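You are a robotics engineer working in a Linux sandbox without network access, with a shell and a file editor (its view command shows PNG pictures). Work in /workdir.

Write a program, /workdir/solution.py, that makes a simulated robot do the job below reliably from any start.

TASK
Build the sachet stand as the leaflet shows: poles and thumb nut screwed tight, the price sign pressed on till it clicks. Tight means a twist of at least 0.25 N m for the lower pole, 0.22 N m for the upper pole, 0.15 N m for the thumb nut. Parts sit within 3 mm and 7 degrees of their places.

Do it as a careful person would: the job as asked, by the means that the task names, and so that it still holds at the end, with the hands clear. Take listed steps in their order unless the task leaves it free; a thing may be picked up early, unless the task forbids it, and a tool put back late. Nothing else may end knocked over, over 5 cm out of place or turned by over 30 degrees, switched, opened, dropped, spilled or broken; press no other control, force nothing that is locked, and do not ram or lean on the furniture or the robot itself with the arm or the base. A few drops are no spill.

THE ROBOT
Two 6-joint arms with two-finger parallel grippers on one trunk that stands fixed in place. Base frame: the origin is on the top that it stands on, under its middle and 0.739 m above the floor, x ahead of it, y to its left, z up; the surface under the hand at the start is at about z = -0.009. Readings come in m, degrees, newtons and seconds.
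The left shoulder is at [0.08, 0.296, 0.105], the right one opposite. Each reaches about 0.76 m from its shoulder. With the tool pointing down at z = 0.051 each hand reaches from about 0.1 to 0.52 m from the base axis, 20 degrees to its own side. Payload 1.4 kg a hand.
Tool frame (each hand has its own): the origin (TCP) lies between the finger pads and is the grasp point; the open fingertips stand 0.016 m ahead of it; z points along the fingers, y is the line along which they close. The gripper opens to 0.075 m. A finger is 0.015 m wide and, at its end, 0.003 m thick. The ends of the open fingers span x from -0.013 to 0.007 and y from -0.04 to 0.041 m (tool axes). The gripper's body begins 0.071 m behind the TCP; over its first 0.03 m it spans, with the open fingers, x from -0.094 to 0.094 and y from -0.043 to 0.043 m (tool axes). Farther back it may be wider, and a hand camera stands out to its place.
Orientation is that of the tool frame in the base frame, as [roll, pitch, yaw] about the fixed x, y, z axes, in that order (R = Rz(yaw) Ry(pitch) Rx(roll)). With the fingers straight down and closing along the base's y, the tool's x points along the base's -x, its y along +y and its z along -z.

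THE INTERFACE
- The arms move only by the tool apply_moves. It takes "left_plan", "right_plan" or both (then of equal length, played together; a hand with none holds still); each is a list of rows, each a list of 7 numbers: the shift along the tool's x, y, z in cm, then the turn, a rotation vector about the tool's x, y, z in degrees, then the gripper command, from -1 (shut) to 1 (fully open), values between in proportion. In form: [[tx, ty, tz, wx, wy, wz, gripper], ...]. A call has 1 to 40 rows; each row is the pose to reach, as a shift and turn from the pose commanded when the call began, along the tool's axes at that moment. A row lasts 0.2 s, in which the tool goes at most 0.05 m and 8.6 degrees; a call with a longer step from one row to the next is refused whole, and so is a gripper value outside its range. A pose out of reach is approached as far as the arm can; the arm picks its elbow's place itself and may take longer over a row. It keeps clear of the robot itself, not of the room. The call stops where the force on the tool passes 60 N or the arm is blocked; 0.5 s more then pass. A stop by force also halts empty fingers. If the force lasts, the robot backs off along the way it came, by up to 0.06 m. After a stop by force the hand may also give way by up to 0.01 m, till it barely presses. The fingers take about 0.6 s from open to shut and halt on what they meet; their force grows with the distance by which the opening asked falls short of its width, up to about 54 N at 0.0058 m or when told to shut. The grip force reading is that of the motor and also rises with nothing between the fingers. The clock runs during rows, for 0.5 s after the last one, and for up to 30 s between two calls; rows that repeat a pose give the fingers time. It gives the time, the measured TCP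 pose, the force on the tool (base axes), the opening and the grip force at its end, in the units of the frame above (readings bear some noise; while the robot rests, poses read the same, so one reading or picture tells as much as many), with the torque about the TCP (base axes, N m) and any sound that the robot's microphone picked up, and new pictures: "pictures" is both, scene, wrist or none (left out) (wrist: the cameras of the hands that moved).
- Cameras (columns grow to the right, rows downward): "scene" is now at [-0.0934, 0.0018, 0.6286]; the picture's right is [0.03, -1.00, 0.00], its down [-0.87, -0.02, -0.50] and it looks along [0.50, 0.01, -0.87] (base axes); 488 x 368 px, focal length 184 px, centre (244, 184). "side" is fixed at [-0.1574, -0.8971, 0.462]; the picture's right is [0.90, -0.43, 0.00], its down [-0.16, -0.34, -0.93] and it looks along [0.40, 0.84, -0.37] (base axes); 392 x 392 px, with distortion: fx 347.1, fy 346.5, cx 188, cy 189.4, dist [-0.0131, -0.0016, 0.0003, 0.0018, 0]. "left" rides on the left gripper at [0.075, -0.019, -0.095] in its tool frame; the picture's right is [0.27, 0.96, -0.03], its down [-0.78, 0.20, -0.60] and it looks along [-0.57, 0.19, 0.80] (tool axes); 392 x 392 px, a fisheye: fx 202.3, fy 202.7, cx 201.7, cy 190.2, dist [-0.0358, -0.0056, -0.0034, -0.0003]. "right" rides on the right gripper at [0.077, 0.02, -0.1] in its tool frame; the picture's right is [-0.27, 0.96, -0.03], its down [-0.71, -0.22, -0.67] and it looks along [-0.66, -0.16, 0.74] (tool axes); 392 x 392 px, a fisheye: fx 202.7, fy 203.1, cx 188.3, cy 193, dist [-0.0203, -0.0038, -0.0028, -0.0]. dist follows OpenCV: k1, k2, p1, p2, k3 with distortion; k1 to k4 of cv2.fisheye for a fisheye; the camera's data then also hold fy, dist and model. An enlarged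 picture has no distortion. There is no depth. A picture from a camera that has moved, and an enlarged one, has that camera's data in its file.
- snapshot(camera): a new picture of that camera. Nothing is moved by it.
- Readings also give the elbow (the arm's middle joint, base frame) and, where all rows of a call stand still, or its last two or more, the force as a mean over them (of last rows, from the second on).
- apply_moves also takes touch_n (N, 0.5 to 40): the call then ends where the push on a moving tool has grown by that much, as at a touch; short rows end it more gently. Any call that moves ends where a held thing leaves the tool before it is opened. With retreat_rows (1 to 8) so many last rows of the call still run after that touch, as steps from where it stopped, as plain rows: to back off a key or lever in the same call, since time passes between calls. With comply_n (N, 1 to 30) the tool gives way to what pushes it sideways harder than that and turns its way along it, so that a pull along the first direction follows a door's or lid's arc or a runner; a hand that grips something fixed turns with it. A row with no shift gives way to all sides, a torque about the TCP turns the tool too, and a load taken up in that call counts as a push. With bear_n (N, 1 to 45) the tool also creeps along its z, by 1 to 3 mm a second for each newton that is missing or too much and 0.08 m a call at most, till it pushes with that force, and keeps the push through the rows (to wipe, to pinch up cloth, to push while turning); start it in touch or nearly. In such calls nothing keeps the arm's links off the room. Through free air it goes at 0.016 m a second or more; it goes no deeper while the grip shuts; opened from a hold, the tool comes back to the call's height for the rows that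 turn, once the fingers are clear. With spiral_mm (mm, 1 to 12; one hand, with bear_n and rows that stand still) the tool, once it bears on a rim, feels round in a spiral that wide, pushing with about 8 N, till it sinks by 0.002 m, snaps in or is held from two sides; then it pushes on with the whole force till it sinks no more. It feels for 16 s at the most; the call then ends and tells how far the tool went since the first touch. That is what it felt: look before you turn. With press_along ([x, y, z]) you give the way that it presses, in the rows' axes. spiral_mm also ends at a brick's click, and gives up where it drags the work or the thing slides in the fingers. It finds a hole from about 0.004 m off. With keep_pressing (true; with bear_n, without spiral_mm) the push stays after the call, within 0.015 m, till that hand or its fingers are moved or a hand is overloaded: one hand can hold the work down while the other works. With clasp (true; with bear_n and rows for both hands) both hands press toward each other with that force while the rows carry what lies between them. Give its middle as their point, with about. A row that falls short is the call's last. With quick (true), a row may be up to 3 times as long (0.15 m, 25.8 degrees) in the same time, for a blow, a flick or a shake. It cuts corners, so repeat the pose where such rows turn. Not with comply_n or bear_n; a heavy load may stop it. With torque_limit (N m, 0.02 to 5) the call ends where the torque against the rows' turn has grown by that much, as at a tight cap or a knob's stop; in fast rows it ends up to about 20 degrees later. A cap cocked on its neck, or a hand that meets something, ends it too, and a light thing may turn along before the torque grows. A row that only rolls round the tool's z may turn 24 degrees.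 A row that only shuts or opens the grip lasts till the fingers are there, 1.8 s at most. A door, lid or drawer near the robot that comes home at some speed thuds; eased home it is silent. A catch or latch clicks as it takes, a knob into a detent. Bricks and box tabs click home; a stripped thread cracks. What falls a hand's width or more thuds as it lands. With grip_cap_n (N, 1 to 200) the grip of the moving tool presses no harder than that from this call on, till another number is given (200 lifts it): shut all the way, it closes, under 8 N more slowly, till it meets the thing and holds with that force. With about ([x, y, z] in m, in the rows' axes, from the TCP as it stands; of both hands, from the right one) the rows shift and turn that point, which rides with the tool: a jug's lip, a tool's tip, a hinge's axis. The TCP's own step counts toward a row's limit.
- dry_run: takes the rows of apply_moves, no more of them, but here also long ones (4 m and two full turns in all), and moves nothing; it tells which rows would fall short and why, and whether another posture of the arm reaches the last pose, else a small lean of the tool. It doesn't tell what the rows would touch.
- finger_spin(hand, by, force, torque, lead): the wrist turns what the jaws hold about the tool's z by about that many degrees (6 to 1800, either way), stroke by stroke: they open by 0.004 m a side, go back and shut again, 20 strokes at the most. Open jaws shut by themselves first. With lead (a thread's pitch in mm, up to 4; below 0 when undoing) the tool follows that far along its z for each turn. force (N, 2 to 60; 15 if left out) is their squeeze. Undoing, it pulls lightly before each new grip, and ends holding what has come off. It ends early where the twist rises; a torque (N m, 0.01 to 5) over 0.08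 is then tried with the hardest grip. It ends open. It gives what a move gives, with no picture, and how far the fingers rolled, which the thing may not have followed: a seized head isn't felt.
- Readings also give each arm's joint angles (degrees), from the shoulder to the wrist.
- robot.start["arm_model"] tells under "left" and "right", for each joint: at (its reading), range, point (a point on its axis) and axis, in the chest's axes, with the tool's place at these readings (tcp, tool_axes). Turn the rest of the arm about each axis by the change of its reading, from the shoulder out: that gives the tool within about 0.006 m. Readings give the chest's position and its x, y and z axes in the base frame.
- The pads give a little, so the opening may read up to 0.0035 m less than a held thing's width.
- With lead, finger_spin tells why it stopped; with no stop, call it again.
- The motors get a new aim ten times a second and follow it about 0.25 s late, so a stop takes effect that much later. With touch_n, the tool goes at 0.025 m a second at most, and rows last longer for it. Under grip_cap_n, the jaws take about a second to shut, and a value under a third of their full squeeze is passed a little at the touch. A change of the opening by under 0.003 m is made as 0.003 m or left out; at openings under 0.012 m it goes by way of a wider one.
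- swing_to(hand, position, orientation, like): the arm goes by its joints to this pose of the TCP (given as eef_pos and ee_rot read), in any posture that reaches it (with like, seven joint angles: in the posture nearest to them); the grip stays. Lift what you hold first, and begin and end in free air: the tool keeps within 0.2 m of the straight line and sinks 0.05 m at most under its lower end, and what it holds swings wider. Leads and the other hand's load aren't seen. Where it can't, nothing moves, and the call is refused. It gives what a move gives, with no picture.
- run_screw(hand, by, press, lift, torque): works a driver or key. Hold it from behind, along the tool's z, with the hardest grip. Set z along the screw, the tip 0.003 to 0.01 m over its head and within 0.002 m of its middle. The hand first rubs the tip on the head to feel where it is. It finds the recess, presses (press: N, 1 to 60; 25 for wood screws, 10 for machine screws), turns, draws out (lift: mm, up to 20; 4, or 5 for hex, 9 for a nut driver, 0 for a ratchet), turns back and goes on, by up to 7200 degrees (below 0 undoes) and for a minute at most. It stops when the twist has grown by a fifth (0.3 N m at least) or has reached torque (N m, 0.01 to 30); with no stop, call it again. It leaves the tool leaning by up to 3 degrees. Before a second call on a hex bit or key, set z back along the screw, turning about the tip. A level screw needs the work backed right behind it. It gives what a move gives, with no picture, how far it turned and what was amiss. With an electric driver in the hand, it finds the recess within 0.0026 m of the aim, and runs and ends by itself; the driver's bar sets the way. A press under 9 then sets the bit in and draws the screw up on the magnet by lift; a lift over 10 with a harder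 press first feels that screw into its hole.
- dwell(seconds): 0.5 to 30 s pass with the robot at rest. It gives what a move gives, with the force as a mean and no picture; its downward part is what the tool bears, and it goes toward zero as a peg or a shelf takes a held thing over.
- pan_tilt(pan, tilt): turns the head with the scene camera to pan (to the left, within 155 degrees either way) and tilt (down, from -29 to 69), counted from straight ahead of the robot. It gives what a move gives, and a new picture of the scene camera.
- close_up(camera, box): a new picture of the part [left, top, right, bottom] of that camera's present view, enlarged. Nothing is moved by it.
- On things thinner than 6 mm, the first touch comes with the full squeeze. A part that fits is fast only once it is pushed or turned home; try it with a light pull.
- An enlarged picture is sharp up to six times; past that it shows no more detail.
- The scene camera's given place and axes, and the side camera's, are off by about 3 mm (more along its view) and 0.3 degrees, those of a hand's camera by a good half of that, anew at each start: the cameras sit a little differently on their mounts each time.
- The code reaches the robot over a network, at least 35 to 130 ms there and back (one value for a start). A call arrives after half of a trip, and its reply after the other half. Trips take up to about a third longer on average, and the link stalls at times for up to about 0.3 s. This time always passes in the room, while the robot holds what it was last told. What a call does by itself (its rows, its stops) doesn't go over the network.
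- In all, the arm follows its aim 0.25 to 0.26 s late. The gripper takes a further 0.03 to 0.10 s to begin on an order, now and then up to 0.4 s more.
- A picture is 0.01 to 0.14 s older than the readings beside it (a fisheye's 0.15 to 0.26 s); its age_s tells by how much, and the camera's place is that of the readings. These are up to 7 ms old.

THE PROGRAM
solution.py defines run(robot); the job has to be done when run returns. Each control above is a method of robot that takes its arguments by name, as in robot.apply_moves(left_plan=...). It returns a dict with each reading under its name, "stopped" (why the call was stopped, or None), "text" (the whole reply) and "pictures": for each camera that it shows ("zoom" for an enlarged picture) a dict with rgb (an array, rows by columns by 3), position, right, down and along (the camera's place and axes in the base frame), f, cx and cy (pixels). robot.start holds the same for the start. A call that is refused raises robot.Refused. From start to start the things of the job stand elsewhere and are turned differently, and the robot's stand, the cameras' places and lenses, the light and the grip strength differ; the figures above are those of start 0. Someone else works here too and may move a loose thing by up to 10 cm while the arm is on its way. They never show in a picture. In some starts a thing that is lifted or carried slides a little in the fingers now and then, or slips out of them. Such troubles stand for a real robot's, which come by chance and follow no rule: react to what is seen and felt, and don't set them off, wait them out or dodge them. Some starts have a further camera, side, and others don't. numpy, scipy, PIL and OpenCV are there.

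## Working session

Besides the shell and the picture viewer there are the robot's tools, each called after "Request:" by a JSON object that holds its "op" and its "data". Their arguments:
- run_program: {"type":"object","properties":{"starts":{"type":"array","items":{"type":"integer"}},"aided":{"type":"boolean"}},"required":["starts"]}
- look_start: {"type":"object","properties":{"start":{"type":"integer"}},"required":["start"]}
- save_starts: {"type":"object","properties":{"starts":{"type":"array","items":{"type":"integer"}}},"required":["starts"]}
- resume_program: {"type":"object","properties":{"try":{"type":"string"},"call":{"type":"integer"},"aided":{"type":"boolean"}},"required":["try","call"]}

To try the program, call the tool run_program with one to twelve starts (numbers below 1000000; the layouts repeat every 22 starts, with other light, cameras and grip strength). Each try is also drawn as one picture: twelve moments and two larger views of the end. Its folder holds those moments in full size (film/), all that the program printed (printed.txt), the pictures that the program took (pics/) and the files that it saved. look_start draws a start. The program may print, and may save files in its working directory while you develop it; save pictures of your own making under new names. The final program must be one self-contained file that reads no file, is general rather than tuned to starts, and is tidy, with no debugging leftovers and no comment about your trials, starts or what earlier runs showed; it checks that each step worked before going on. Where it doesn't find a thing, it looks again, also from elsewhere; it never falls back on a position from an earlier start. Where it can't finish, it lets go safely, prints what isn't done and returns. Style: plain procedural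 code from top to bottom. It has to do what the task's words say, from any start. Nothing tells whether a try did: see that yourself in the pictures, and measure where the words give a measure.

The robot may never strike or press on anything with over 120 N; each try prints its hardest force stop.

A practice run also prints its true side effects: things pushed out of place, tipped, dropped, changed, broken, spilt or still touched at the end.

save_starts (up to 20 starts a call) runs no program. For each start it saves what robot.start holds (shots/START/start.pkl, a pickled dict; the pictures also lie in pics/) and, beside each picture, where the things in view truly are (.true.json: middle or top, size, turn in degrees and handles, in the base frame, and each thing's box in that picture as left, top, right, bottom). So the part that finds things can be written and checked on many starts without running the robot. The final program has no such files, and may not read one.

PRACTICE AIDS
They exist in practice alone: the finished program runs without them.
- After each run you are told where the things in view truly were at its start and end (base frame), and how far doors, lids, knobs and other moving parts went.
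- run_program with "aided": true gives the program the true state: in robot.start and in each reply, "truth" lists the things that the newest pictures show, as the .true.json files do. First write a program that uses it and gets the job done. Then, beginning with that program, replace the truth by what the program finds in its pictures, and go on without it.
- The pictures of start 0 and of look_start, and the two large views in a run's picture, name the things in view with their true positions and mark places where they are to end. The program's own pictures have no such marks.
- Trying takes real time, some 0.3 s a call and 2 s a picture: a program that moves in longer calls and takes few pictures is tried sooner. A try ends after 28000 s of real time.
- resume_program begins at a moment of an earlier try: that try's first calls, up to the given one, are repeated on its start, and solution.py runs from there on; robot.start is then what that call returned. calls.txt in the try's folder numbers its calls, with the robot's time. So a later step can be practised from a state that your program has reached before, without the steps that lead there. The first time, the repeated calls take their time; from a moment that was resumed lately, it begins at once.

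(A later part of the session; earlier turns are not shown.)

```bash
cd /workdir && cat src/f_motion.py
```

```text
# ---------------------------------------------------------------- moving

def beads(link, start, end, radius, count):
    return [(link, *point, radius) for point in np.linspace(start, end, count)]


def finger_beads():
    rows = [(13, -3, 2, 3), (8, -8, 3, 3), (2, -13, 4, 3.2), (-6, -19, 4, 4), (-16, -26, 4, 5.5), (-28, -35, 4, 7.5), (-44, -50, 4, 10),
            (-60, -72, 5, 11)]
    return np.array([(x, radius * 0.7 - 0.6, z, radius) for z, back, count, radius in rows for x in np.linspace(7 - radius, back, count)]) * MM


FINGER_BEADS = finger_beads()
ARM_BEADS = np.array(
    beads(1, (0, 0, 70), (0, 0, 264), 55, 5) + beads(2, (30, 0, 45), (245, 0, 60), 52, 6) + beads(3, (0, 0, -40), (0, 0, -74), 44, 2)
    + beads(3, (35, 0, -70), (60, 0, -70), 40, 2) + beads(5, (-44, 0, -170), (-44, 0, -105), 35, 4)
    + beads(5, (0, 0, -125), (60, 0, -118), 16, 4) + beads(5, (88, -18, -110), (88, 18, -110), 23, 2)
    + [bead for x in (-81, -56, -30, -4) for bead in beads(5, (x, -31, -83), (x, 31, -83), 16, 4)])
OPEN_HAND = [(5, body) for body in hand_solids(75, 3)]
MAST = [(np.eye(4), disc(50, 0, 100), 1), (shift(0, 0, 0.1) @ turn("y", -14), disc(30, 0, 600), 1)]


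def things(spared):
    """What stands on and round the table, as (pose, body, growth)."""
    return [(where(W.table) @ T, body, 1) for T, body in W.scenery + W.clutter] + [
        (where(part), body, size()) for part in W.parts for body in part.kind.bodies
        if part.found and not any(part is other for other in spared)]


def obstacles(arm, spared, parked=False):
    """Everything that this arm must not touch; the other arm is taken where it is, or else as parked."""
    bodies = things([*spared] + [part for part in W.parts if part.parent is arm])
    other = other_arm(arm)
    links = link_poses(other.base.pose, parking(other) if parked else true_joints(other, other.q))
    return bodies + [(links[k], body, 1) for k, body in ARM_SOLIDS + OPEN_HAND]


def distance_to(bodies, points):
    """How far each point is from the nearest of the bodies; 0.2 m at the most."""
    flat = points.reshape(-1, 3).T.astype(np.float32, order="C")
    nearest, low, high = np.full(flat.shape[1], 0.2, np.float32), flat.min(1), flat.max(1)
    for T, body, growth in bodies:
        middle = T[:3, 3] + T[:3, :3] @ body.middle * growth
        if norm(middle - middle.clip(low, high)) < norm(body.half) + 0.12:
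            x, y, z = np.abs(np.float32(T[:3, :3].T) @ (flat - np.float32(middle)[:, None]))
            x, y, z = (value - float(half * growth) for value, half in zip((np.sqrt(x * x + y * y), 0, z) if body.turned else (x, y, z), body.half))
            outside = np.sqrt(np.maximum(x, 0) ** 2 + np.maximum(y, 0) ** 2 + np.maximum(z, 0) ** 2)
            nearest = np.minimum(nearest, outside + np.minimum(np.maximum(np.maximum(x, y), z), 0))
    return nearest.reshape(points.shape[:-1])


def clearance(arm, q, bodies, opening=None, load=True):
    """For each set of true joint angles, the least distance to the bodies, to the table and to the robot itself."""
    links = link_poses(arm.base.pose, np.atleast_2d(q))
    finger = FINGER_BEADS + [0, (arm.opening if opening is None else opening) / 2, 0, 0]
    hand = [finger, finger * [1, -1, 1, 1]]
    for part in W.parts:
        if part.parent is arm and load:
            points = carry(scaled(part.pose), part.kind.corners[::max(3, len(part.kind.corners) // 24) | 1])
            hand.append(np.c_[points, np.zeros(len(points))])
    groups = [(k, ARM_BEADS[ARM_BEADS[:, 0] == k, 1:] * MM) for k in (1, 2, 3, 5)] + [(5, np.vstack(hand))]
    points = np.concatenate([carry(links[k], group[:, :3]) for k, group in groups], axis=1)
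    radii, wrist = np.concatenate([group[:, 3] for _, group in groups]), (ARM_BEADS[:, 0] < 3).sum()
    own = distance_to(MAST, points)
    own[:, -1] = np.minimum(own[:, -1], (inverse(links[0]) @ links[4])[:, 0, 3] - 0.04)  # the wrist stays ahead of the shoulder's axis
    for k, body in ARM_SOLIDS[:3]:
        own[:, wrist:] = np.minimum(own[:, wrist:], distance_to([(np.eye(4), body, 1)], carry(inverse(links[k]), points[:, wrist:])))
    return [(distance - radii).min(1) for distance in (distance_to(bodies, points), points[..., 2] - W.table.pose[2, 3], own)]


def other_arm(arm):
    return W.arms[arm is W.arms[0]]


def true_joints(arm, q):
    return q + joint_errors(arm, q) @ W.x


def read_joints(arm, q):
    """What the motors read when the joints truly stand at q."""
    return q - joint_errors(arm, q) @ W.x


def order(control, **arguments):
    """Run one of the robot's controls and take in its readings."""
    W.reply = getattr(W.robot, control)(**arguments)
    for sound in re.findall(r"\b(click|snap|pop)\b", W.reply["text"].partition("heard")[2].partition("\n")[0]):
        W.clicked = sound != "pop"
    for arm in W.arms:
        note_joints(arm, joints_for(arm.nominal, read_pose(W.reply, arm.name)))
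        arm.opening = W.reply[arm.name + "_grip_width"]
    return W.reply


def send(arm, aims, **options):
    """Command the tool through these poses, one a row where a row can go so far. False if the robot stopped on the way."""
    aims = list(aims)
    while aims:
        rows, row = [], np.zeros(6)
        while aims and len(rows) < 40 and norm(row[3:]) < 140 * DEG:
            step = gap(np.eye(4), inverse(arm.aim) @ aims[0]) - row
            excess = max(1, norm(step[:3]) / 0.045, norm(step[3:]) / (8 * DEG))
            row, aims = row + step / excess, aims if excess > 1 else aims[1:]
            rows.append([*(row[:3] * 100).tolist(), *(row[3:] / DEG).tolist(), arm.grip])
        reply = order("apply_moves", **{arm.name + "_plan": rows}, **options)
        arm.aim, arm.gripped = arm.aim @ nudged(np.eye(4), row), arm.grip
        if reply["stopped"] or "out of reach" in reply["text"]:
            short = norm((read_pose(reply, arm.name) - arm.aim)[:3, 3]) > 0.02
            relax(arm)
            if reply["stopped"] or short:
                return False
    return True


def between(arm, start, end, stride, swivel):
    """Joint angles from start (left out) to end, such that the tool goes so far (m, degrees) at most from one to the next."""
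    tools = link_poses(arm.nominal, np.linspace(start, end, 13))[5]
    steps = np.array([gap(A, B) for A, B in zip(tools, tools[1:])])
    count = 12 * max(norm(steps[:, :3], axis=1).max() / stride, norm(steps[:, 3:], axis=1).max() / (swivel * DEG))
    return np.linspace(start, end, int(max(count, np.abs(end - start).max() / (1.5 * swivel))) + 2)[1:]


def follow(arm, path, rest=1, free=True, **options):
    """Lead the motors along a path of joint angles, aiming as far ahead of it as their friction holds them back."""
    start = last = arm.q
    lead, sense, aims = joints_for(arm.nominal, arm.aim) - start, np.zeros(6), []
    for q in path:
        going, (back, forth) = np.abs(q - last) > 0.08, friction(arm, q)
        sense, last = np.where(going, np.sign(q - last), sense), np.where(going, q, last)
        lead = np.where(going, np.where(sense > 0, forth, back), lead)
        aims.append(np.clip(q + lead, *JOINT_RANGE))
    if not send(arm, link_poses(arm.nominal, np.array(aims + aims[-1:] * rest))[5], **options):
        return False
    short = np.clip(path[-1] - arm.q, -0.4, 0.4)
    if free and rest and not options and norm(W.reply[arm.name + "_contact_force"]) < 6:
        arm.drag = np.clip(arm.drag + np.array([sense < 0, sense > 0]) * short * 0.5, -0.7, 0.7)
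    return True


def raised(arm, q, rise, back=0):
    """Joint angles that lift the tool from q and draw it back along its fingers."""
    return joints_for(arm.nominal, shift(0, 0, rise) @ link_poses(arm.nominal, q)[5] @ shift(0, 0, -back))


def route(arm, goal):
    """Stops for the true joint angles on a way to the goal that keeps clear of everything, or None."""
    ends, bodies = np.array([true_joints(arm, arm.q), goal]), obstacles(arm, ())
    tight, places = np.array(clearance(arm, ends, bodies)) - 1.5 * MM, link_poses(arm.nominal, ends)[5][:, :3, 3]

    def clear(start, end):
        path = between(arm, start, end, 0.02, 8)
        away = norm(link_poses(arm.nominal, path)[5][:, None, :3, 3] - places, axis=2)
        wanted = (np.minimum(tight[:, None], 12 * MM) + 0.15 * np.maximum(away - 0.04, 0)).min(2)
        wanted[2] = min(tight[2].min(), 15 * MM)
        return (clearance(arm, path, bodies) >= np.minimum(wanted, 22 * MM)).all()

    trees = [[[q]] for q in ends]
    ideas, stops = [detours(arm, tree) for tree in trees], list(ends) if clear(*ends) else None
    for side in [0, 1] * 300:
        if stops:
            break
        way, q = next(ideas[side])
        q = np.clip(q, *(JOINT_RANGE + [[3], [-3]] + W.x[arm.offset]))
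        if not np.isnan(q).any() and clear(way[-1], q):
            trees[side].append(way + [q])
            nearest = sorted(trees[1 - side], key=lambda other: norm((other[-1] - q)[:5]))[:4]
            stops = next(((way + [q] + other[::-1])[::1 - 2 * side] for other in nearest if clear(q, other[-1])), None)
    for k in range(len(stops or ()) - 2, 0, -1):
        if clear(stops[k - 1], stops[k + 1]):
            del stops[k]
    return stops and stops[1:]


def travel(arm, goal, rest=3):
    """Bring the arm through free air to these true joint angles."""
    stops = route(arm, goal)
    if stops is None:
        return False
    stops = [read_joints(arm, stop) for stop in stops]
    return follow(arm, np.vstack([between(arm, a, b, 0.032, 5) for a, b in zip([arm.q] + stops, stops)]), rest)


def parking(arm):
    """Joint angles that fold the arm out of the other's way."""
    return np.array([-12.0, -25, 85, 80, 0, 0])


def viewpoints(arm, places, worth, height):
    """Free postures with the tool above a height, best first, and which of the places the hand's camera faces from each."""
    q = W.random.uniform([-110, -20, 60, 20, -45, -110], [60, 40, 125, 85, 45, 110], (5000, 6)) * [arm.side, 1, 1, 1, 1, 1]
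    tools = link_poses(arm.base.pose, q)[5]
    seen = carry(inverse(tools @ arm.camera.pose), places)
    distance = norm(seen, axis=2)
    good = (seen[..., 2] > 0.7 * distance) & (seen[..., 1] < -0.05 * distance) & (distance < 0.42)
    keep = np.argsort(-worth(good) * (tools[:, 2, 3] > height), kind="stable")[:300]
    keep = keep[np.min(clearance(arm, q[keep], obstacles(arm, ())), axis=0) > 0.055]
    return q[keep], good[keep]


def calibrate(arm, views):
    """Look at the coloured parts from very different postures, which shows the errors of the arm and of its camera."""
    parts = [part for part in W.parts if part.found and part.kind.colour in PAINTS]
    places, done = np.array([where(part)[:3, 3] for part in parts]).reshape(-1, 3), [true_joints(arm, arm.q)]
    q, good = viewpoints(arm, places, lambda good: np.minimum(good.sum(1), 4), 0.1)
    worth = np.minimum(good.sum(1), 4)
    for _ in range(min(3 * views, len(q))):
        best = np.argmax(worth * np.min([norm((q - other) * [1, 2, 1, 1, 1.5, 0.6], axis=1) for other in done], axis=0))
        worth[best] = 0
        if len(done) <= views and travel(arm, q[best]):
            done.append(q[best])
            distance = norm(places - where(arm.camera)[:3, 3], axis=1)
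            for k in sorted(np.flatnonzero(good[best]), key=lambda k: (parts[k].name == "hook", distance[k]))[:4]:
                look(arm.camera, parts[k], draws=8 * (len(done) < 4))


def friction(arm, q):
    """By how many degrees each joint trails its aim at q, going backward and going forward."""
    reach = 0.79 * np.sin(q[1] * DEG) + 0.5 * np.sin((q[1] + q[2] - 14) * DEG)
    hand = 0.13 * np.sin((180 - q[1] - q[2] - q[3]) * DEG)
    band = [0.3, 0.3 + 0.9 * abs(reach + hand), 0.95, 0.5 + 5.5 * abs(hand), 0.62 + 0.7 * abs(np.sin(q[4] * DEG)), 0.52]
    return np.outer([-1, 1], band) - [0, 0.05, 0.15, 0, 0, 0] + arm.drag


def relax(arm):
    """Command the pose that the tool has got to, so that it presses on nothing."""
    pose = read_pose(W.reply, arm.name)
    if "now the measured" not in W.reply["text"]:
        with contextlib.suppress(W.robot.Refused):
            order("swing_to", hand=arm.name, position=W.reply[arm.name + "_eef_pos"], orientation=W.reply[arm.name + "_ee_rot"])
    arm.aim = pose


def park(arm):
    return np.abs(true_joints(arm, arm.q) - parking(arm)).max() < 3 or travel(arm, parking(arm), 0)


def allowed(arm, tool):
    """Whether the robot lets the tool go to a true pose near its own body; a pose that it refuses is barred from then on."""
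    q = joints_for(arm.base.pose, tool)
    if min(clearance(arm, q, obstacles(arm, W.parts))[::2]) > 0.04:
        return True
    folded = read_joints(arm, q) + [-arm.side, -1, 2, 2, 0, 0]
    steps = [gap(np.eye(4), inverse(arm.aim) @ T) for T in link_poses(arm.nominal, np.linspace(arm.q, folded, 7))[5]]
    rows = [[*(step[:3] * 100).tolist(), *(step[3:] / DEG).tolist(), arm.grip] for step in steps[1:]]
    try:
        answer = W.robot.dry_run(**{arm.name + "_plan": rows})["text"]
    except W.robot.Refused:
        return True
    if "last pose" in answer and "body" in answer:
        arm.barred.append(q)
        return False
    return True


def lookout(arm, choice):
    """Joint angles that leave the head a good view of the table; the two choices hide different spots."""
    return np.array([[-15.0 if arm.side > 0 else 0.0, 0, 60, 80, 0, 0], [12.0 * arm.side, -30, 85, 80, 0, 0]][choice])


def detours(arm, ways):
    """Ideas for leading one of these ways on by a stop: first straight up or back from their start, then at random."""
    start = ways[0][0]
    for way in (0.04, 0), (0, 0.06), (0.1, 0), (0.05, 0.09), (0.2, 0):
        yield ways[0], raised(arm, start, *way)
    while True:
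        way = ways[W.random.integers(len(ways))]
        yield way, way[-1] - [0, 22, 0, 0, 0, 0]
        yield way, way[-1] * [1, 0, 0, 0, 0, 1] + W.random.uniform([0, -35, 55, 30, 0, 0], [0, 10, 110, 85, 0, 0])
        yield way, way[-1] + W.random.normal(0, [8, 8, 10, 15, 15, 25]) * W.random.uniform(0.3, 2)
```

```bash
cd /workdir && cat src/g_find.py
```

```text
# ---------------------------------------------------------------- finding

CELL = 0.0025
PLAN = np.stack(np.meshgrid(np.arange(-0.06, 0.72, CELL), np.arange(-0.78, 0.84, CELL), 0, indexing="ij"), -1)[:, :, 0]
FOOT_PLATE = kind("steel", [disc(69.5, 17.5, 18)])
SIGN_BASE = kind("red", KINDS["sign"].solids, [ring(4, 33)])
SURE = {"steel": 0.5, "white": 0.5, "blue": 0.48}
FRESH, AWRY = spread((3, 3, 0.2), (0.1, 0.1, 8)), spread(4, (10, 10, 8))


def panorama():
    """The head's view of the table, joined from enlarged pictures."""
    height, width = W.scene.lens["rgb"].shape[:2]
    boxes = [np.array([x, y, x + 0.25, y + 0.25]) * [width, height, width, height] for x in (0.02, 0.257, 0.494, 0.73) for y in (0.29, 0.53)]
    tiles = [W.robot.close_up(camera="scene", box=box.astype(int).tolist())["pictures"]["zoom"] for box in boxes]
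    whole = dict(tiles[0], rgb=np.zeros((int(1.94 * height), int(3.8 * width), 3), np.uint8))
    for tile in tiles:
        k = whole["f"] / tile["f"]
        fitting = np.array([[k, 0, whole["cx"] - k * tile["cx"]], [0, k, whole["cy"] - k * tile["cy"]]])
        cv2.warpAffine(tile["rgb"], fitting, whole["rgb"].shape[1::-1], whole["rgb"], borderMode=cv2.BORDER_TRANSPARENT)
    return developed(W.scene, whole)


def from_above(view):
    """The picture laid on the table's plan, with x along its rows; NaN where it doesn't reach."""
    pixels = pixels_of(view, carry(relation(W.table, view.camera)[0], PLAN.reshape(-1, 3)))
    return cv2.remap(cv2.GaussianBlur(view.rgb, (0, 0), 1), pixels.reshape(len(PLAN), -1, 2).astype(np.float32), None,
                     cv2.INTER_LINEAR, borderValue=(np.nan,) * 3)


def straight_edge(plan, facing, length, xs, ys):
    """The pose, within these bounds, of the best edge of this length beyond which it gets brighter, and its score (-1 to 1)."""
    level, best = np.log(plan.mean(2) + 25), []
    inside = (PLAN[..., :2] > [xs[0], ys[0]]).all(2) & (PLAN[..., :2] < [xs[1], ys[1]]).all(2)
    for angle in facing + np.arange(-25, 25.1, 0.7):
        across, along = turn("z", angle)[:2, :2].T
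        rise = (across[0] * cv2.Sobel(level, -1, 0, 1, ksize=5) + across[1] * cv2.Sobel(level, -1, 1, 0, ksize=5)) / 128
        line = np.zeros((2 * int(length / CELL / 2) + 1,) * 2, np.float32)
        cv2.line(line, *[tuple(np.round(len(line) // 2 * (1 + way * along[::-1])).astype(int).tolist()) for way in (-1, 1)], 1)
        score = np.where(inside, cv2.filter2D(np.nan_to_num(np.clip(rise / 0.02 - 1, -1, 1)), -1, line / line.sum()), -1)
        best.append((shift(*PLAN.reshape(-1, 3)[score.argmax()]) @ turn("z", angle), score.max()))
    return max(best, key=lambda edge: edge[1])


def map_room(view):
    """Find the side wall and the leaflets, which lean back from their lower edges."""
    plan = from_above(view)
    wall, score = straight_edge(plan, 90, 0.4, (0.3, 0.5), (0.3, 0.82))
    W.scenery = [(wall, block((8, 60), (-900, 900), (-50, 1200)))] * int(score > -0.3)
    dbg('WALL', score, wall[:2, 3], heading(wall[:, 0]))
    left = 0.45
    for _ in range(2):
        edge, score = straight_edge(plan, 0, 0.4, (0.3, 0.6), (left - 0.65, left))
        dbg('LEAFLET', score, edge[:2, 3], heading(edge[:, 0]))
        W.scenery += [(edge @ turn("y", 35), block((-3, 150), (-212, 212), (0, 320)))] * int(score > 0.2)
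        left = edge[1, 3] - 0.45
    W.scenery += [(arm.nominal, block((-38, 38), (-102, 102), (0, 25))) for arm in W.arms]


def hidden(camera, points, pose=None):
    """Whether the robot or a known thing stands between the camera, here or at a pose, and each of these points of the table."""
    eye = inverse(where(camera) if pose is None else pose)
    rays, depth = carry(eye @ where(W.table), points), np.ones(len(points))
    for T, solids, _ in blockers(camera, None) + [(where(W.table) @ T, [body], False) for T, body, *_ in W.scenery + MAST[:1]]:
        for body in solids:
            depth = np.minimum(depth, entry_depth(body.planes @ inverse(eye @ T), rays))
    return depth < 1


def map_clutter(view):
    """Take whatever else is coloured or brighter than the table for a low obstacle."""
    plan = np.nan_to_num(from_above(view))
    grey = plan.mean(2).clip(0, 255).astype(np.uint8)
    busy = (grey > 1.3 * cv2.medianBlur(grey, 41) + 12) | (np.max([tint(plan, colour) for colour in PAINTS], axis=0) > 0.33)
    covered = hidden(W.scene, PLAN[1::3, 1::3].reshape(-1, 3)).reshape(len(PLAN[1::3]), -1)
    covered = cv2.dilate(cv2.resize(covered.astype(np.uint8), grey.shape[::-1]) | (grey == 0), np.ones((7, 7)))
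    outlines = cv2.findContours(cv2.dilate(busy.astype(np.uint8), np.ones((3, 3))), cv2.RETR_EXTERNAL, cv2.CHAIN_APPROX_NONE)[0]
    W.clutter = [(T, body) for T, body in W.clutter if hidden(W.scene, T[None, :3, 3])[0]]
    for line in outlines:
        (column, row), radius = cv2.minEnclosingCircle(line)
        if 2.2 < radius < 55 and cv2.contourArea(line) > 0.8 * radius ** 2 and covered[line[:, 0, 1], line[:, 0, 0]].mean() < 0.5:
            W.clutter.append((shift(*PLAN[round(row), round(column)]), disc(radius * CELL / MM, 0, 20, sides=8)))


def resting(part, rotation):
    """The pose in which a part, so turned, lies on the plane z = 0 with its middle over the origin."""
    corners = carry(scaled(rotation), np.vstack([body.corners for body in part.kind.bodies]))
    return shift(*-carry(scaled(rotation), part.kind.middle[None])[0, :2], -corners[:, 2].min()) @ rotation


def tipped(part, angle):
    """The rest of a part that has tipped over by this angle."""
    return resting(part, turn("y", abs(angle) / 40) @ turn("x", angle) if part.name == "hook" else turn("y", angle))


def on_plane(view, pixels, height):
    """The points at a height over the table that these pixels show."""
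    eye = relation(view.camera, W.table)[0]
    rays = rays_of(view, pixels) @ eye[:3, :3].T
    return eye[:3, 3] + rays * (height - eye[2, 3]) / rays[:, 2:]


def guesses(view, part, spots):
    """Scored poses near the spots where the part's outline lies on edges of the picture, for each way that it can rest."""
    shape, eye = FOOT_PLATE if part.name == "foot" else part.kind, relation(W.table, view.camera)[0]
    slope = slopes(view, shape.colour, 2) @ [1, 1j]
    grain = slope ** 2 / (np.abs(slope) ** 2 + (0.05 if shape.colour in HUES else 0.02) ** 2)
    long = part.name == "hook" or part.name.endswith("pole")
    rests = [(angle, tipped(part, angle)) for angle in {"foot": [0], "hook": [0, 90, -90]}.get(part.name, [0, 90])]
    for spot, seen in zip(spots, carry(eye, spots + [0, 0, 0.012])):
        pixel, reach = pixels_of(view, seen[None])[0], 0.024 * view.f / seen[2]
        (left, top), (right, bottom) = (np.maximum([pixel - reach, pixel + reach], 0) / 2).astype(int)
        near = grain[top:bottom, left:right]
        if near.size and (np.abs(near).mean() > 0.03 or part.name == "foot"):
            across = np.angle(near.sum()) / 2
            way = heading(np.subtract(*on_plane(view, np.array([pixel, pixel + [-np.sin(across), np.cos(across)]]), 0.012)))
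            for angle, rest in rests:
                for yaw in [0] if not angle and part.name != "hook" else [way, way + 180] if long else range(0, 180, 30):
                    pose = shift(*spot) @ turn("z", yaw) @ rest
                    edges = outline(view, shape, eye @ pose, [], 60)
                    if edges.share > 0.5:
                        moved, score = best_shift(view, edges, np.eye(2) * (reach / 3) ** 2)
                        middle = carry(scaled(pose), shape.middle[None])
                        step = on_plane(view, pixels_of(view, carry(eye, middle)) + moved, middle[0, 2]) - middle
                        yield score, shift(*step[0]) @ pose


def place_of(part, pose):
    return carry(scaled(pose), part.kind.middle[None])[0]


def is_open(view, part, places):
    """Whether the camera sees each of these places apart from the known parts that have this one's colour."""
    taken = [(relation(other, W.table)[0], body, size()) for other in W.parts for body in other.kind.bodies
             if other.found and hue_of(other.kind.colour) == hue_of(part.kind.colour)]
    rays = relation(view.camera, W.table)[0][:3, 3] - places
    return distance_to(taken, places + np.arange(-0.02, 0.24, 0.005)[:, None, None] * rays / rays[:, 2:]).min(0) > 5 * MM


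def times_refuted(pose, name):
    """How often a closer look has found no such part in this place."""
    return sum(norm(place_of(part, pose) - place) < 0.025 for part in W.parts if part.name == name for place in part.refuted)


def shows_marks(fit):
    return fit is not None and fit.edges.mark.any() and fit.weight[fit.edges.mark].mean() > 0.25


def lodged(view, part, pose, overlap=3 * MM):
    """The pose moved along the line of sight till the part rests on the table or on a known part, and its distance from such parts."""
    middle, corners = place_of(part, pose), carry(scaled(pose), part.kind.corners)
    ray = relation(view.camera, W.table)[0][:3, 3] - middle
    steps = (np.arange(20 if part.lost else 1) * 2 * MM - corners[:, 2].min())[:, None] * ray / ray[2]
    others = [(relation(other, W.table)[0], body, size()) for other in W.parts if other.found for body in other.kind.bodies]
    room = distance_to(others, np.r_[corners, (corners + middle) / 2, [middle]] + steps[:, None]).min(1)
    first = np.argmax(room > np.r_[-overlap, np.full(len(room) - 1, -1 * MM)])
    return shift(*steps[first]) @ pose, room[first]


def is_coloured(view, fit):
    inside = ((fit.edges.pixels + fit.edges.pixels.mean(0)) / 2).astype(int)
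    return max(np.median(tint(view.rgb[None, inside[:, 1], inside[:, 0]], colour)) for colour in PAINTS) > 0.35


def merit(fit):
    return fit.support * fit.share ** 0.3 if fit and fit.share > 0.45 else 0


def refined(view, part, pose):
    """A guess fitted to the picture. A part that has got lost and now touches another may lean on it."""
    eye, pose = relation(view.camera, W.table)[0], lodged(view, part, pose)[0]
    reset(part, W.table, pose, FRESH)
    fit = match(view, part, spread((2, 2, 0), (0, 0, 15)), 10) if part.name == "hub" else match(view, part, LYING, 2)
    if not merit(fit) or part.kind.colour not in HUES and is_coloured(view, fit):
        return Record(name=part.name, score=0, pose=pose, awry=False)
    spin = turn("z", heading((eye @ fit.pose @ inverse(pose))[:, 0]))
    pose, room = lodged(view, part, shift(*place_of(part, eye @ fit.pose)) @ spin @ shift(*-place_of(part, pose)) @ pose)
    awry = part.lost and (room < 4 * MM or times_refuted(pose, part.name) > 0)
    if awry:
        reset(part, W.table, pose, FRESH)
        leaning = match(view, part, 1.5 * AWRY, 40)
        if merit(leaning) > merit(fit) + 0.05:
            fit, pose = leaning, lodged(view, part, eye @ leaning.pose, 8 * MM)[0]
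    score, upright = merit(fit) + 0.03 * pose[2, 2] + 0.05 * (part.name == "upper pole") - 0.05 * awry, pose[2, 2] > 0.7
    dbg('MARK', part.name, round(score, 2), pose[:3, 3], fit.edges.mark.any() and round(fit.weight[fit.edges.mark].mean(), 2), round(fit.weight[~fit.edges.mark].mean(), 2))
    if upright and part.name == "sign":
        pose = pose @ tipped(part, 180 * shows_marks(match(view, Record(**dict(vars(part), pose=pose, kind=SIGN_BASE)), LYING)))
    elif upright and part.name == "hub" and not shows_marks(fit):
        score, pose = fit.weight[~fit.edges.mark].mean() - 0.25, pose @ tipped(part, 180)
    elif upright and part.name == "collar" and not shows_marks(fit):
        score -= 0.3
    return Record(name=part.name, score=score, pose=pose, awry=awry)


def with_stud(view, foot, score, pose):
    """A guess at the foot's plate, checked against its stud as long as that is bare."""
    pose = pose @ turn("z", heading(foot.pose[:, 0]))
    if len(stand()) == 1:
        reset(foot, W.table, pose, LYING)
        score = (score + merit(match(view, foot, LYING))) / 2
    return Record(name=foot.name, score=score, pose=pose, awry=False)


def sightings(view, part, spots):
    """The best of the guesses that differ from each other, each with its score and its pose on the table."""
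    tried, ranked = [], sorted(guesses(view, part, spots), key=lambda guess: -guess[0])
    for score, pose in itertools.compress(ranked, ranked and is_open(view, part, np.array([place_of(part, pose) for _, pose in ranked]))):
        alike = [other for other in tried if norm(place_of(part, other) - place_of(part, pose)) < 0.02]
        if score > 0.2 and len(alike) < 6 and all(norm(gap(other, pose)[3:]) > 20 * DEG for other in alike):
            tried.append(pose)
            yield with_stud(view, part, score, pose) if part.name == "foot" else refined(view, part, pose)
            if len(tried) == (48 if part.name == "hook" else 12):
                return


def missing():
    return [part for part in W.parts if not part.found and part.parent is W.table]


def scan(view, spots, lenience=0.0):
    """Look for all missing parts at those of the spots that the picture shows. Returns which it shows, and the doubtful sightings."""
    pixels, doubtful = pixels_of(view, carry(relation(W.table, view.camera)[0], spots)), []
    for colours in HUES, ("white", "steel"), ("steel",):
        shown = ((pixels > 0) & (pixels < view.rgb.shape[1::-1])).all(1) & ~hidden(view.camera, spots + [0, 0, 0.02])
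        sought = {part.name: part for part in missing() if part.kind.colour in colours}
        options = [option for part in sought.values() for option in sightings(view, part, spots[shown])]
        for option in sorted(options, key=lambda option: 0.15 * times_refuted(option.pose, option.name) - option.score):
            part = next((part for part in missing() if part.name == option.name), None)
            if part and is_open(view, part, place_of(part, option.pose)[None])[0]:
                reset(part, W.table, option.pose, AWRY if option.awry else FRESH)
                part.awry, part.play = option.awry, AWRY if option.awry else LYING
                covered = any(other.parent is part for other in W.parts)
                part.found = option.score > SURE.get(part.kind.colour, 0.6) - lenience and (covered or judge(view, part) is not False)
                doubtful += [(option.score, place_of(part, option.pose))] * (not part.found)
                dbg('OPTION', part.name, round(option.score, 2), option.pose[:3, 3], round(heading(option.pose[:, 0])), option.pose[2, :3], option.awry, part.found)
    return shown, doubtful


def peek(spots, interest):
    """Move a hand so that its camera shows as many of the interesting spots as can be, and return that picture."""
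    options = []
    for arm in W.arms:
        for q, good in itertools.islice(zip(*viewpoints(arm, spots, lambda good: good @ interest, 0.17)), 12):
            eye = link_poses(arm.base.pose, q)[5] @ arm.camera.pose
            options.append((interest[good] @ ~hidden(arm.camera, spots[good] + [0, 0, 0.02], eye), arm, q, spots[good]))
    for _, arm, q, places in sorted(options, key=lambda option: -option[0]):
        if len(places) and travel(arm, q):
            return close_up(arm.camera, carry(relation(W.table, arm.camera)[0], places), 0.02)
    return None


def table_spots():
    spots = PLAN[::12, ::12].reshape(-1, 3)
    reach = np.min([norm(spots - arm.nominal[:3, 3], axis=1) for arm in W.arms], axis=0)
    return spots[(reach < 0.64) & (spots[:, 1] > -0.62) & (distance_to([(T, body, 1) for T, body in W.scenery] + MAST, spots + [0, 0, 0.01]) > 0)]


def search(part, rounds=9):
    """Look for a missing part from the head, and then from the hands where it is likely to be or the head can't see."""
    dbg('SEARCH', part.name)
    spots = table_spots()
    prior = 1 + 4 * (norm((spots - where(part)[:3, 3])[:, :2], axis=1) < 0.13)
    interest = prior.astype(float)
    for count in range(rounds):
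        for arm in W.arms * (count < 2):
            travel(arm, lookout(arm, count), 1)
        view = panorama()
        shown, doubtful = scan(view, spots, 0.02 * count)
        map_clutter(view)
        if part.found:
            return True
        interest = np.minimum(interest, np.where(shown, 0.05, 99) * prior)
        if count == 1:
            for score, place in doubtful:
                interest[norm(spots - place, axis=1).argmin()] += 60 * score ** 2
        view = count and peek(spots, interest)
        if view:
            interest[scan(view, spots, 0.02 * count)[0]] *= 0.02
    return part.found


def survey():
    """Raise the arms, find the room and the parts, and learn the arms' errors."""
    for arm in W.arms:
        stops = [arm.q, raised(arm, arm.q, 0.1), lookout(arm, 0)]
        follow(arm, np.vstack([between(arm, a, b, 0.03, 5) for a, b in zip(stops, stops[1:])]))
    W.head.pose = lens_pose(order("pan_tilt", pan=3, tilt=60)["pictures"]["scene"])
    view = panorama()
    map_room(view)
    scan(view, table_spots())
    map_clutter(view)
    for arm in W.arms:
        relax(arm)
    for arm in W.arms:
        calibrate(arm, 4)
        park(arm)
    map_room(view)
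    for part in W.parts:
        if not part.found:
            search(part)
```

```bash
cd /workdir && cat src/g_handling.py
```

```text
# ---------------------------------------------------------------- handling

HELD = spread((2, 0.3, 2), (1, 5, 1))


def named(name):
    return next(part for part in W.parts if part.name == name)


def up(height):
    return shift(0, 0, height)


def trace(arm, tools, rest=1, **options):
    """Lead the tool through these true poses, one a row, after the fingers have got to their opening."""
    path = joints_for(arm.base.pose, np.array(tools))
    if np.isnan(path).any():
        return False
    sense, arm.sense = arm.sense, np.clip(arm.sense + (path[-1] - true_joints(arm, arm.q)) / 0.3, -1, 1)
    path, arm.sense = [read_joints(arm, q) for q in path], sense
    return follow(arm, [arm.q] * (arm.grip != arm.gripped) + path, rest, **options)


def glide(arm, goal, stride=0.008, rest=1, **options):
    """Move the tool in a straight line to a true pose."""
    start = where(arm)
    step = gap(start, goal)
    count = int(max(norm(step[:3]) / stride, norm(step[3:]) / (4 * DEG))) + 1
    return trace(arm, [nudged(start, step * k / count) for k in range(1, count + 1)], rest, **options)


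def settle(arm, goal, tolerance):
    """Correct what friction has left of the way to the goal. False if the tool stays far off."""
    for _ in range(2):
        if norm(gap(where(arm), goal)[:3]) > tolerance:
            glide(arm, goal)
    return norm(gap(where(arm), goal)[:3]) < 3 * tolerance


def set_opening(arm, width):
    arm.grip = float(np.clip(2 * width / 0.075 - 1, -1, 1))


def work_fingers(arm, width, **options):
    set_opening(arm, width)
    send(arm, [arm.aim] * 2, **options)


def pinch(x, z, azimuth, tilt, depth):
    """Tool pose in a part's frame: the fingers close across the point (x, 0, z), which lies depth beyond the TCP (mm)."""
    return shift(x * MM, 0, z * MM) @ turn("z", azimuth) @ turn("y", 180 - tilt) @ shift(0, 0, -depth * MM)


def low_pinch(x, azimuth, tilt, depth, gap_mm):
    """A pinch whose fingertips stay so far above the part's underside."""
    return pinch(x, gap_mm + (16 - depth) * np.cos(tilt * DEG) + 7 * abs(np.sin(tilt * DEG)), azimuth, tilt, depth)


def rate(arm, tools, spared, opening, *others):
    """How good each tool pose is, together with its others, from the distance to joint stops and obstacles; below 0 if it won't do."""
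    q = joints_for(arm.base.pose, np.array([tools, *others]))
    margin = joint_margin(q - W.x[arm.offset]).min(0)
    for barred in arm.barred:
        margin[np.abs(q - barred).max(2).min(0) < 9] = 0
    score, able = np.full(len(tools), -1.0), np.flatnonzero(margin > 2.5)
    if len(able):
        room, floor, own = (value.reshape(len(q), -1).min(0) for value in
                            clearance(arm, q[:, able].reshape(-1, 6), obstacles(arm, spared, True), opening, load=False))
        ease = np.minimum(margin[able], 12) / 12 + 1 - np.abs(q[0, able, 4:]).sum(1) / 250
        space = np.minimum(np.minimum(room, (own + 0.012) * 0.3), 0.015) / 0.005
        score[able] = np.where(floor > 0, space + np.where(space > 0.1, ease, 0.9), -1)
    return score


def all_round(grasps):
    return (turn("z", np.arange(0, 360, 15))[:, None] @ np.array(grasps)).reshape(-1, 4, 4)


def grasps_of(part):
    """Every way to take the part off the table as it lies."""
    lean, tilts = quarters(tilt_of(part, where(part))), (-40, -30, -15, 0, 20, 40)
    if part.name == "hook":
        nubs = [pinch(66.75 * size(), (17.8 + 3.75 * abs(np.tan(tilt * DEG))) * size() + 0.9, 90 * side, tilt * side, 16)
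                for side in (-1, 1) for tilt in (lean * np.array([0.54, 0.6]) if lean else (-45, -25, 0, 25, 45))]
        if not lean:
            return np.array(nubs + [low_pinch(x, azimuth, tilt, 8, 3) for x in (20, 35, 52) for azimuth in (0, 180) for tilt in tilts])
        flank = up(8.9 * MM * size()) @ turn("x", -lean)
        return np.array(nubs + [flank @ pinch(35, 0, azimuth, tilt, 14.5) for azimuth in (0, 180) for tilt in (-25, 0, 25)])
    if part.name.endswith("pole"):
        aslant = [pinch(2 * np.sign(tilt), 56, 0, tilt, 11) for tilt in (-60, -55, -50, 55, 60, 65)]
        across = [pinch(0, z, 0, side + tilt, 11.5) for z in (25, 45) for side in (-90, 90) for tilt in (-30, -10, 10, 30)]
        return all_round([pinch(0, 58, 0, tilt, 8) for tilt in ((0, 15, 30) if part.name == "lower pole" else (35,))] + aslant + across)
    if lean == 90:
        return all_round([pinch(0, part.kind.height / 2 / MM, 0, side + tilt, 11) for side in (-90, 90) for tilt in tilts])
    return inverse(tipped(part, lean)) @ all_round([low_pinch(0, 0, tilt, 11, max(1.5, part.kind.height / MM - 15)) for tilt in tilts])


def span(part):
    """How wide the fingers open for the part."""
    return min(0.075, width_of(part) + 0.018)


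def rate_grasps(arm, part, poses, grasps):
    """Scores, poses by grasps, for taking the part where it would lie. A hook's small nub is the second choice."""
    poses = np.reshape(poses, (-1, 1, 4, 4))
    tools = poses @ grasps
    slope = np.abs(tools[..., 2, 1])
    score, level = np.full(slope.shape, -1.0), (slope < (0.5 if part.awry else 0.3 if part.name.endswith("pole") else 0.1)) & (tools[..., 2, 2] < -0.35)
    score[level] = rate(arm, tools[level], [part], span(part), standoff(part, poses, tools, 0.05)[level], up(0.035) @ tools[level])
    return score * (1 - slope) * (1 - 0.6 * (part.name == "hook") * (poses[..., 2, 2] > 0.995) * np.abs(grasps[:, 0, 1]))


def free_places(part, count):
    """Poses on bare table, between the arms, where there is room for the part."""
    spots = W.random.uniform([0.15, -0.32, 0], [0.42, 0.32, 0], (20 * count, 3))
    room = distance_to(things([part]) + MAST, carry(where(W.table), spots + [0, 0, 0.005])) - part.kind.radius
    spots = spots[np.argsort(-np.minimum(room, 0.02), kind="stable")[:count]]
    return np.array([where(W.table) @ shift(*spot) @ turn("z", W.random.uniform(0, 360)) for spot in spots])


def best_transfer(part, pose, places, worth):
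    """The best way to move the part from a pose to each of the places, as (score, arm, grasp, place), best first."""
    options, grasps = [], grasps_of(part)
    for arm in W.arms:
        here = rate_grasps(arm, part, pose, grasps)[0]
        some = [k for k in np.argsort(-here - W.random.uniform(0, 1, len(here)))[:16] if here[k] > 0]
        if some:
            there = np.minimum(rate_grasps(arm, part, places, grasps[some]), worth[:, None])
            score = np.minimum(there, here[some] + there / 10 - 0.1)
            options += [(row.max(), arm, grasps[some[row.argmax()]], place) for row, place in zip(score, places) if row.max() > 0]
    return sorted(options, key=lambda option: -option[0])


def plan_transfer(part, arm, finals):
    """The first move of those that bring the part upright to where the arm can take it by one of the final grasps."""
    lean, goals = quarters(tilt_of(part, where(part))), free_places(part, 200)
    short = 0 if part.name.endswith("pole") else 12 if part.name == "hook" or lean == 180 else 25
    worth = np.maximum(rate_grasps(arm, part, goals @ tipped(part, 0), finals[::1 + len(finals) // 9]).max(1), 2.1 * bool(lean))
    goals, worth = goals[worth > 2] @ tipped(part, lean - np.sign(lean) * (90 - short)), worth[worth > 2]
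    options = best_transfer(part, where(part), goals, worth)[:1]
    if options and options[0][0] > 3.3:
        return options[0]
    halts = free_places(part, 60) @ tipped(part, lean)
    for score, mover, grasp, place in best_transfer(part, where(part), halts, np.full(len(halts), 9))[:30]:
        if options and max(option[0] for option in options) >= min(score - 1, 3.2):
            break
        options += [(min(score, onward[0]) - 1, mover, grasp, place) for onward in best_transfer(part, place, goals, worth)[:1]]
    return max(options, key=lambda option: option[0], default=None)


def go_to(arm, tool):
    """Travel to a true pose; one that can't be got to is barred from then on."""
    q = joints_for(arm.base.pose, tool)
    if joint_margin(q) < -8:
        return False
    if not travel(arm, q):
        arm.barred.append(q)
        return False
    return True


def check_grip(arm, part):
    """See how the part sits in the fingers, where it may have slid. False if it has left them."""
    if not holds(arm, part):
        return lose(part)
    loosen(part, HELD / 5)
    if not look(arm.camera, part, draws=4):
        look(arm.camera, part, 3 * HELD, 30)
    return True


def slid(part):
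    """Whether the held part has moved so far in the fingers that it has to be taken anew."""
    off = gap(np.eye(4), part.pose @ part.grasp)
    return norm(off[:3]) > 5 * MM or part.pose[:3, 2] @ part.grasp[2, :3] < np.cos(9 * DEG)


def let_go(arm, part):
    """Take the load off the arm, then open the fingers: first a little, so that they steady the part, then wide."""
    send(arm, [read_pose(W.reply, arm.name)] * 2)
    work_fingers(arm, max(width_of(part) + 4 * MM, 0.0125))
    work_fingers(arm, span(part))


def pick(arm, part, grasp):
    """Take the part off the table by this grasp and lift it."""
    part.grasp, part.rest = grasp, resting(part, where(part))
    set_opening(arm, span(part))
    if not go_to(arm, standoff(part, where(part), where(part) @ grasp, 0.05)):
        return False
    seen = look(arm.camera, part, draws=6) is not False
    if seen:
        glide(arm, standoff(part, where(part), where(part) @ grasp, 0.02), rest=2)
    if not seen or not look(arm.camera, part, draws=2):
        part.refuted.append(place_of(part, relation(part, W.table)[0]))
        arm.barred.append(true_joints(arm, arm.q))
        return lose(part)
    glide(arm, where(part) @ grasp, 0.005)
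    if not settle(arm, where(part) @ grasp, 1.2 * MM):
        arm.barred.append(true_joints(arm, arm.q))
        return False
    work_fingers(arm, 0)
    attach(part, arm, spread((0.7, 0.8, 0.5), 0.8))
    off = gap(np.eye(4), part.pose @ grasp)
    part.pose, part.play = nudged(np.eye(4), off * [1, 0, 1, 0, 1, 0]) @ inverse(grasp), HELD
    if not holds(arm, part):
        work_fingers(arm, span(part))
    glide(arm, up(0.035) @ where(arm), rest=2)
    return check_grip(arm, part)


def set_down(arm, part, place):
    """Put the held part on the table at this pose and take the hand away."""
    if not go_to(arm, up(0.03) @ place @ inverse(part.pose)) or not check_grip(arm, part):
        return False
    look(W.scene, part)
    glide(arm, up(0.005) @ place @ inverse(part.pose))
    glide(arm, up(-0.002) @ place @ inverse(part.pose), 0.002, free=False)
    lean = tilt_of(part, place)
    place = shift(*(where(part) - place)[:2, 3], 0) @ place @ inverse(tipped(part, lean)) @ tipped(part, quarters(lean))
    let_go(arm, part)
    reset(part, W.table, inverse(where(W.table)) @ place, spread((2, 2, 0.2), (0.1, 0.1, 3)))
    part.play, part.awry = LYING, False
    glide(arm, standoff(part, place, where(arm), 0.05), rest=2)
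    return not 5 < abs(lean) < 45 and look(arm.camera, part, draws=6) or lose(part)


def standoff(part, poses, tools, distance):
    """Tool poses so far short of a grasp: back along the fingers for a standing pole or a fallen hook, else straight up."""
    level = poses[..., 2:3, 2:3] > 0.5
    return np.where(level if part.name.endswith("pole") else ~level & (part.name == "hook"), tools @ up(-1.4 * distance), up(distance) @ tools)


def width_of(part):
    """The width that the fingers take, by the part's latest grasp."""
    return (np.abs(part.grasp[:3, 1]) @ [6.5 * MM, 7.5 * MM, 17.8 * MM] if part.name == "hook" else 2 * part.kind.solids[0].half[0]) * size()


def holds(arm, part):
    return part.parent is arm and abs(arm.opening + 1.5 * MM - width_of(part)) < 3.5 * MM


def lose(part):
    """The part is no longer where it was thought to be."""
    attach(part, W.table, spread(0, 0))
    part.found, part.lost, part.play = False, True, LYING
    return False


def fetch(arm, part, finals):
    """Get the part into the arm's hand by one of the final grasps, after moving it about on the table if need be."""
    if part.parent is arm and check_grip(arm, part) and not slid(part):
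        return True
    for _ in range(24):
        if not all(map(put_away, W.arms)) or not (part.found or search(part)):
            return False
        scores = rate_grasps(arm, part, where(part), finals)[0] - 9 * (where(part)[2, 2] < 0.5)
        plan = None if scores.max() > 2.2 else plan_transfer(part, arm, finals)
        if scores.max() > max(0, plan[0] if plan else 0):
            plan = scores.max(), arm, finals[scores.argmax()], None
        if plan:
            carry_out(part, *plan)
        elif not make_room(part):
            dbg('PLAN', part.name, 'none')
            return False
        if plan and plan[3] is None and part.parent is arm and not slid(part):
            return True
    return False


def carry_out(part, score, arm, grasp, place):
    """Pick the part up by a grasp, and set it down at the place if there is one."""
    dbg('PLAN', part.name, round(score, 1), arm.name, grasp[2, 2].round(2), place is not None and np.r_[place[:3, 3], place[2, 2]])
    poses = [where(part)] + [place] * (place is not None)
    if park(other_arm(arm)) and all(allowed(arm, standoff(part, T, T @ grasp, z)) for T in poses for z in (0, 0.05)):
        if recheck(poses) and pick(arm, part, grasp) and place is not None:
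            set_down(arm, part, place)


def make_room(part):
    """Move the nearest loose part that may be in the way to another spot. False if there is none."""
    def away(poses):
        return norm(poses[..., :2, 3] - place_of(part, where(part))[:2], axis=-1)

    for other in sorted(loose_parts(), key=lambda other: away(where(other))):
        if other is not part and away(where(other)) < 0.19:
            places = free_places(other, 100) @ tipped(other, quarters(tilt_of(other, where(other))))
            for plan in best_transfer(other, where(other), places, 9 * (away(places) > 0.22))[:1]:
                carry_out(other, *plan)
                return True
    return False


def loose_parts():
    return [part for part in W.parts if part.found and part.parent is W.table and part.name != "foot"]


def put_away(arm):
    """Set down whatever the arm holds, the way it lay, on any bare spot that the arm can get to."""
    for part in W.parts:
        for _ in range(6):
            if part.parent is arm and check_grip(arm, part):
                places = free_places(part, 150) @ part.rest
                place = places[rate_grasps(arm, part, places, part.grasp[None]).argmax()]
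                if allowed(arm, place @ part.grasp):
                    set_down(arm, part, place)
    return not any(part.parent is arm for part in W.parts)


def recheck(poses):
    """Look whether the loose parts near these poses, and the tall one, are still where they were; search for one that isn't."""
    for part in loose_parts():
        before = where(part)
        near = min(norm((before - pose)[:2, 3]) for pose in poses) < 0.13
        if (near or part.name == "upper pole") and in_sight(W.scene, part) > 0.7 and look(W.scene, part, draws=2) is False and not part.faint:
            lose(part)
            part.faint = search(part) and norm((where(part) - before)[:3, 3]) < 0.01
            return False
    return True


def tilt_of(part, pose):
    """By how many degrees a part in this pose has tipped over; a hook does so to one side or the other."""
    return heading(pose[2, [2, 1]]) if part.name == "hook" else np.degrees(np.arccos(pose[2, 2].clip(-1, 1)))


def quarters(angle):
    return 90 * round(angle / 90)
```

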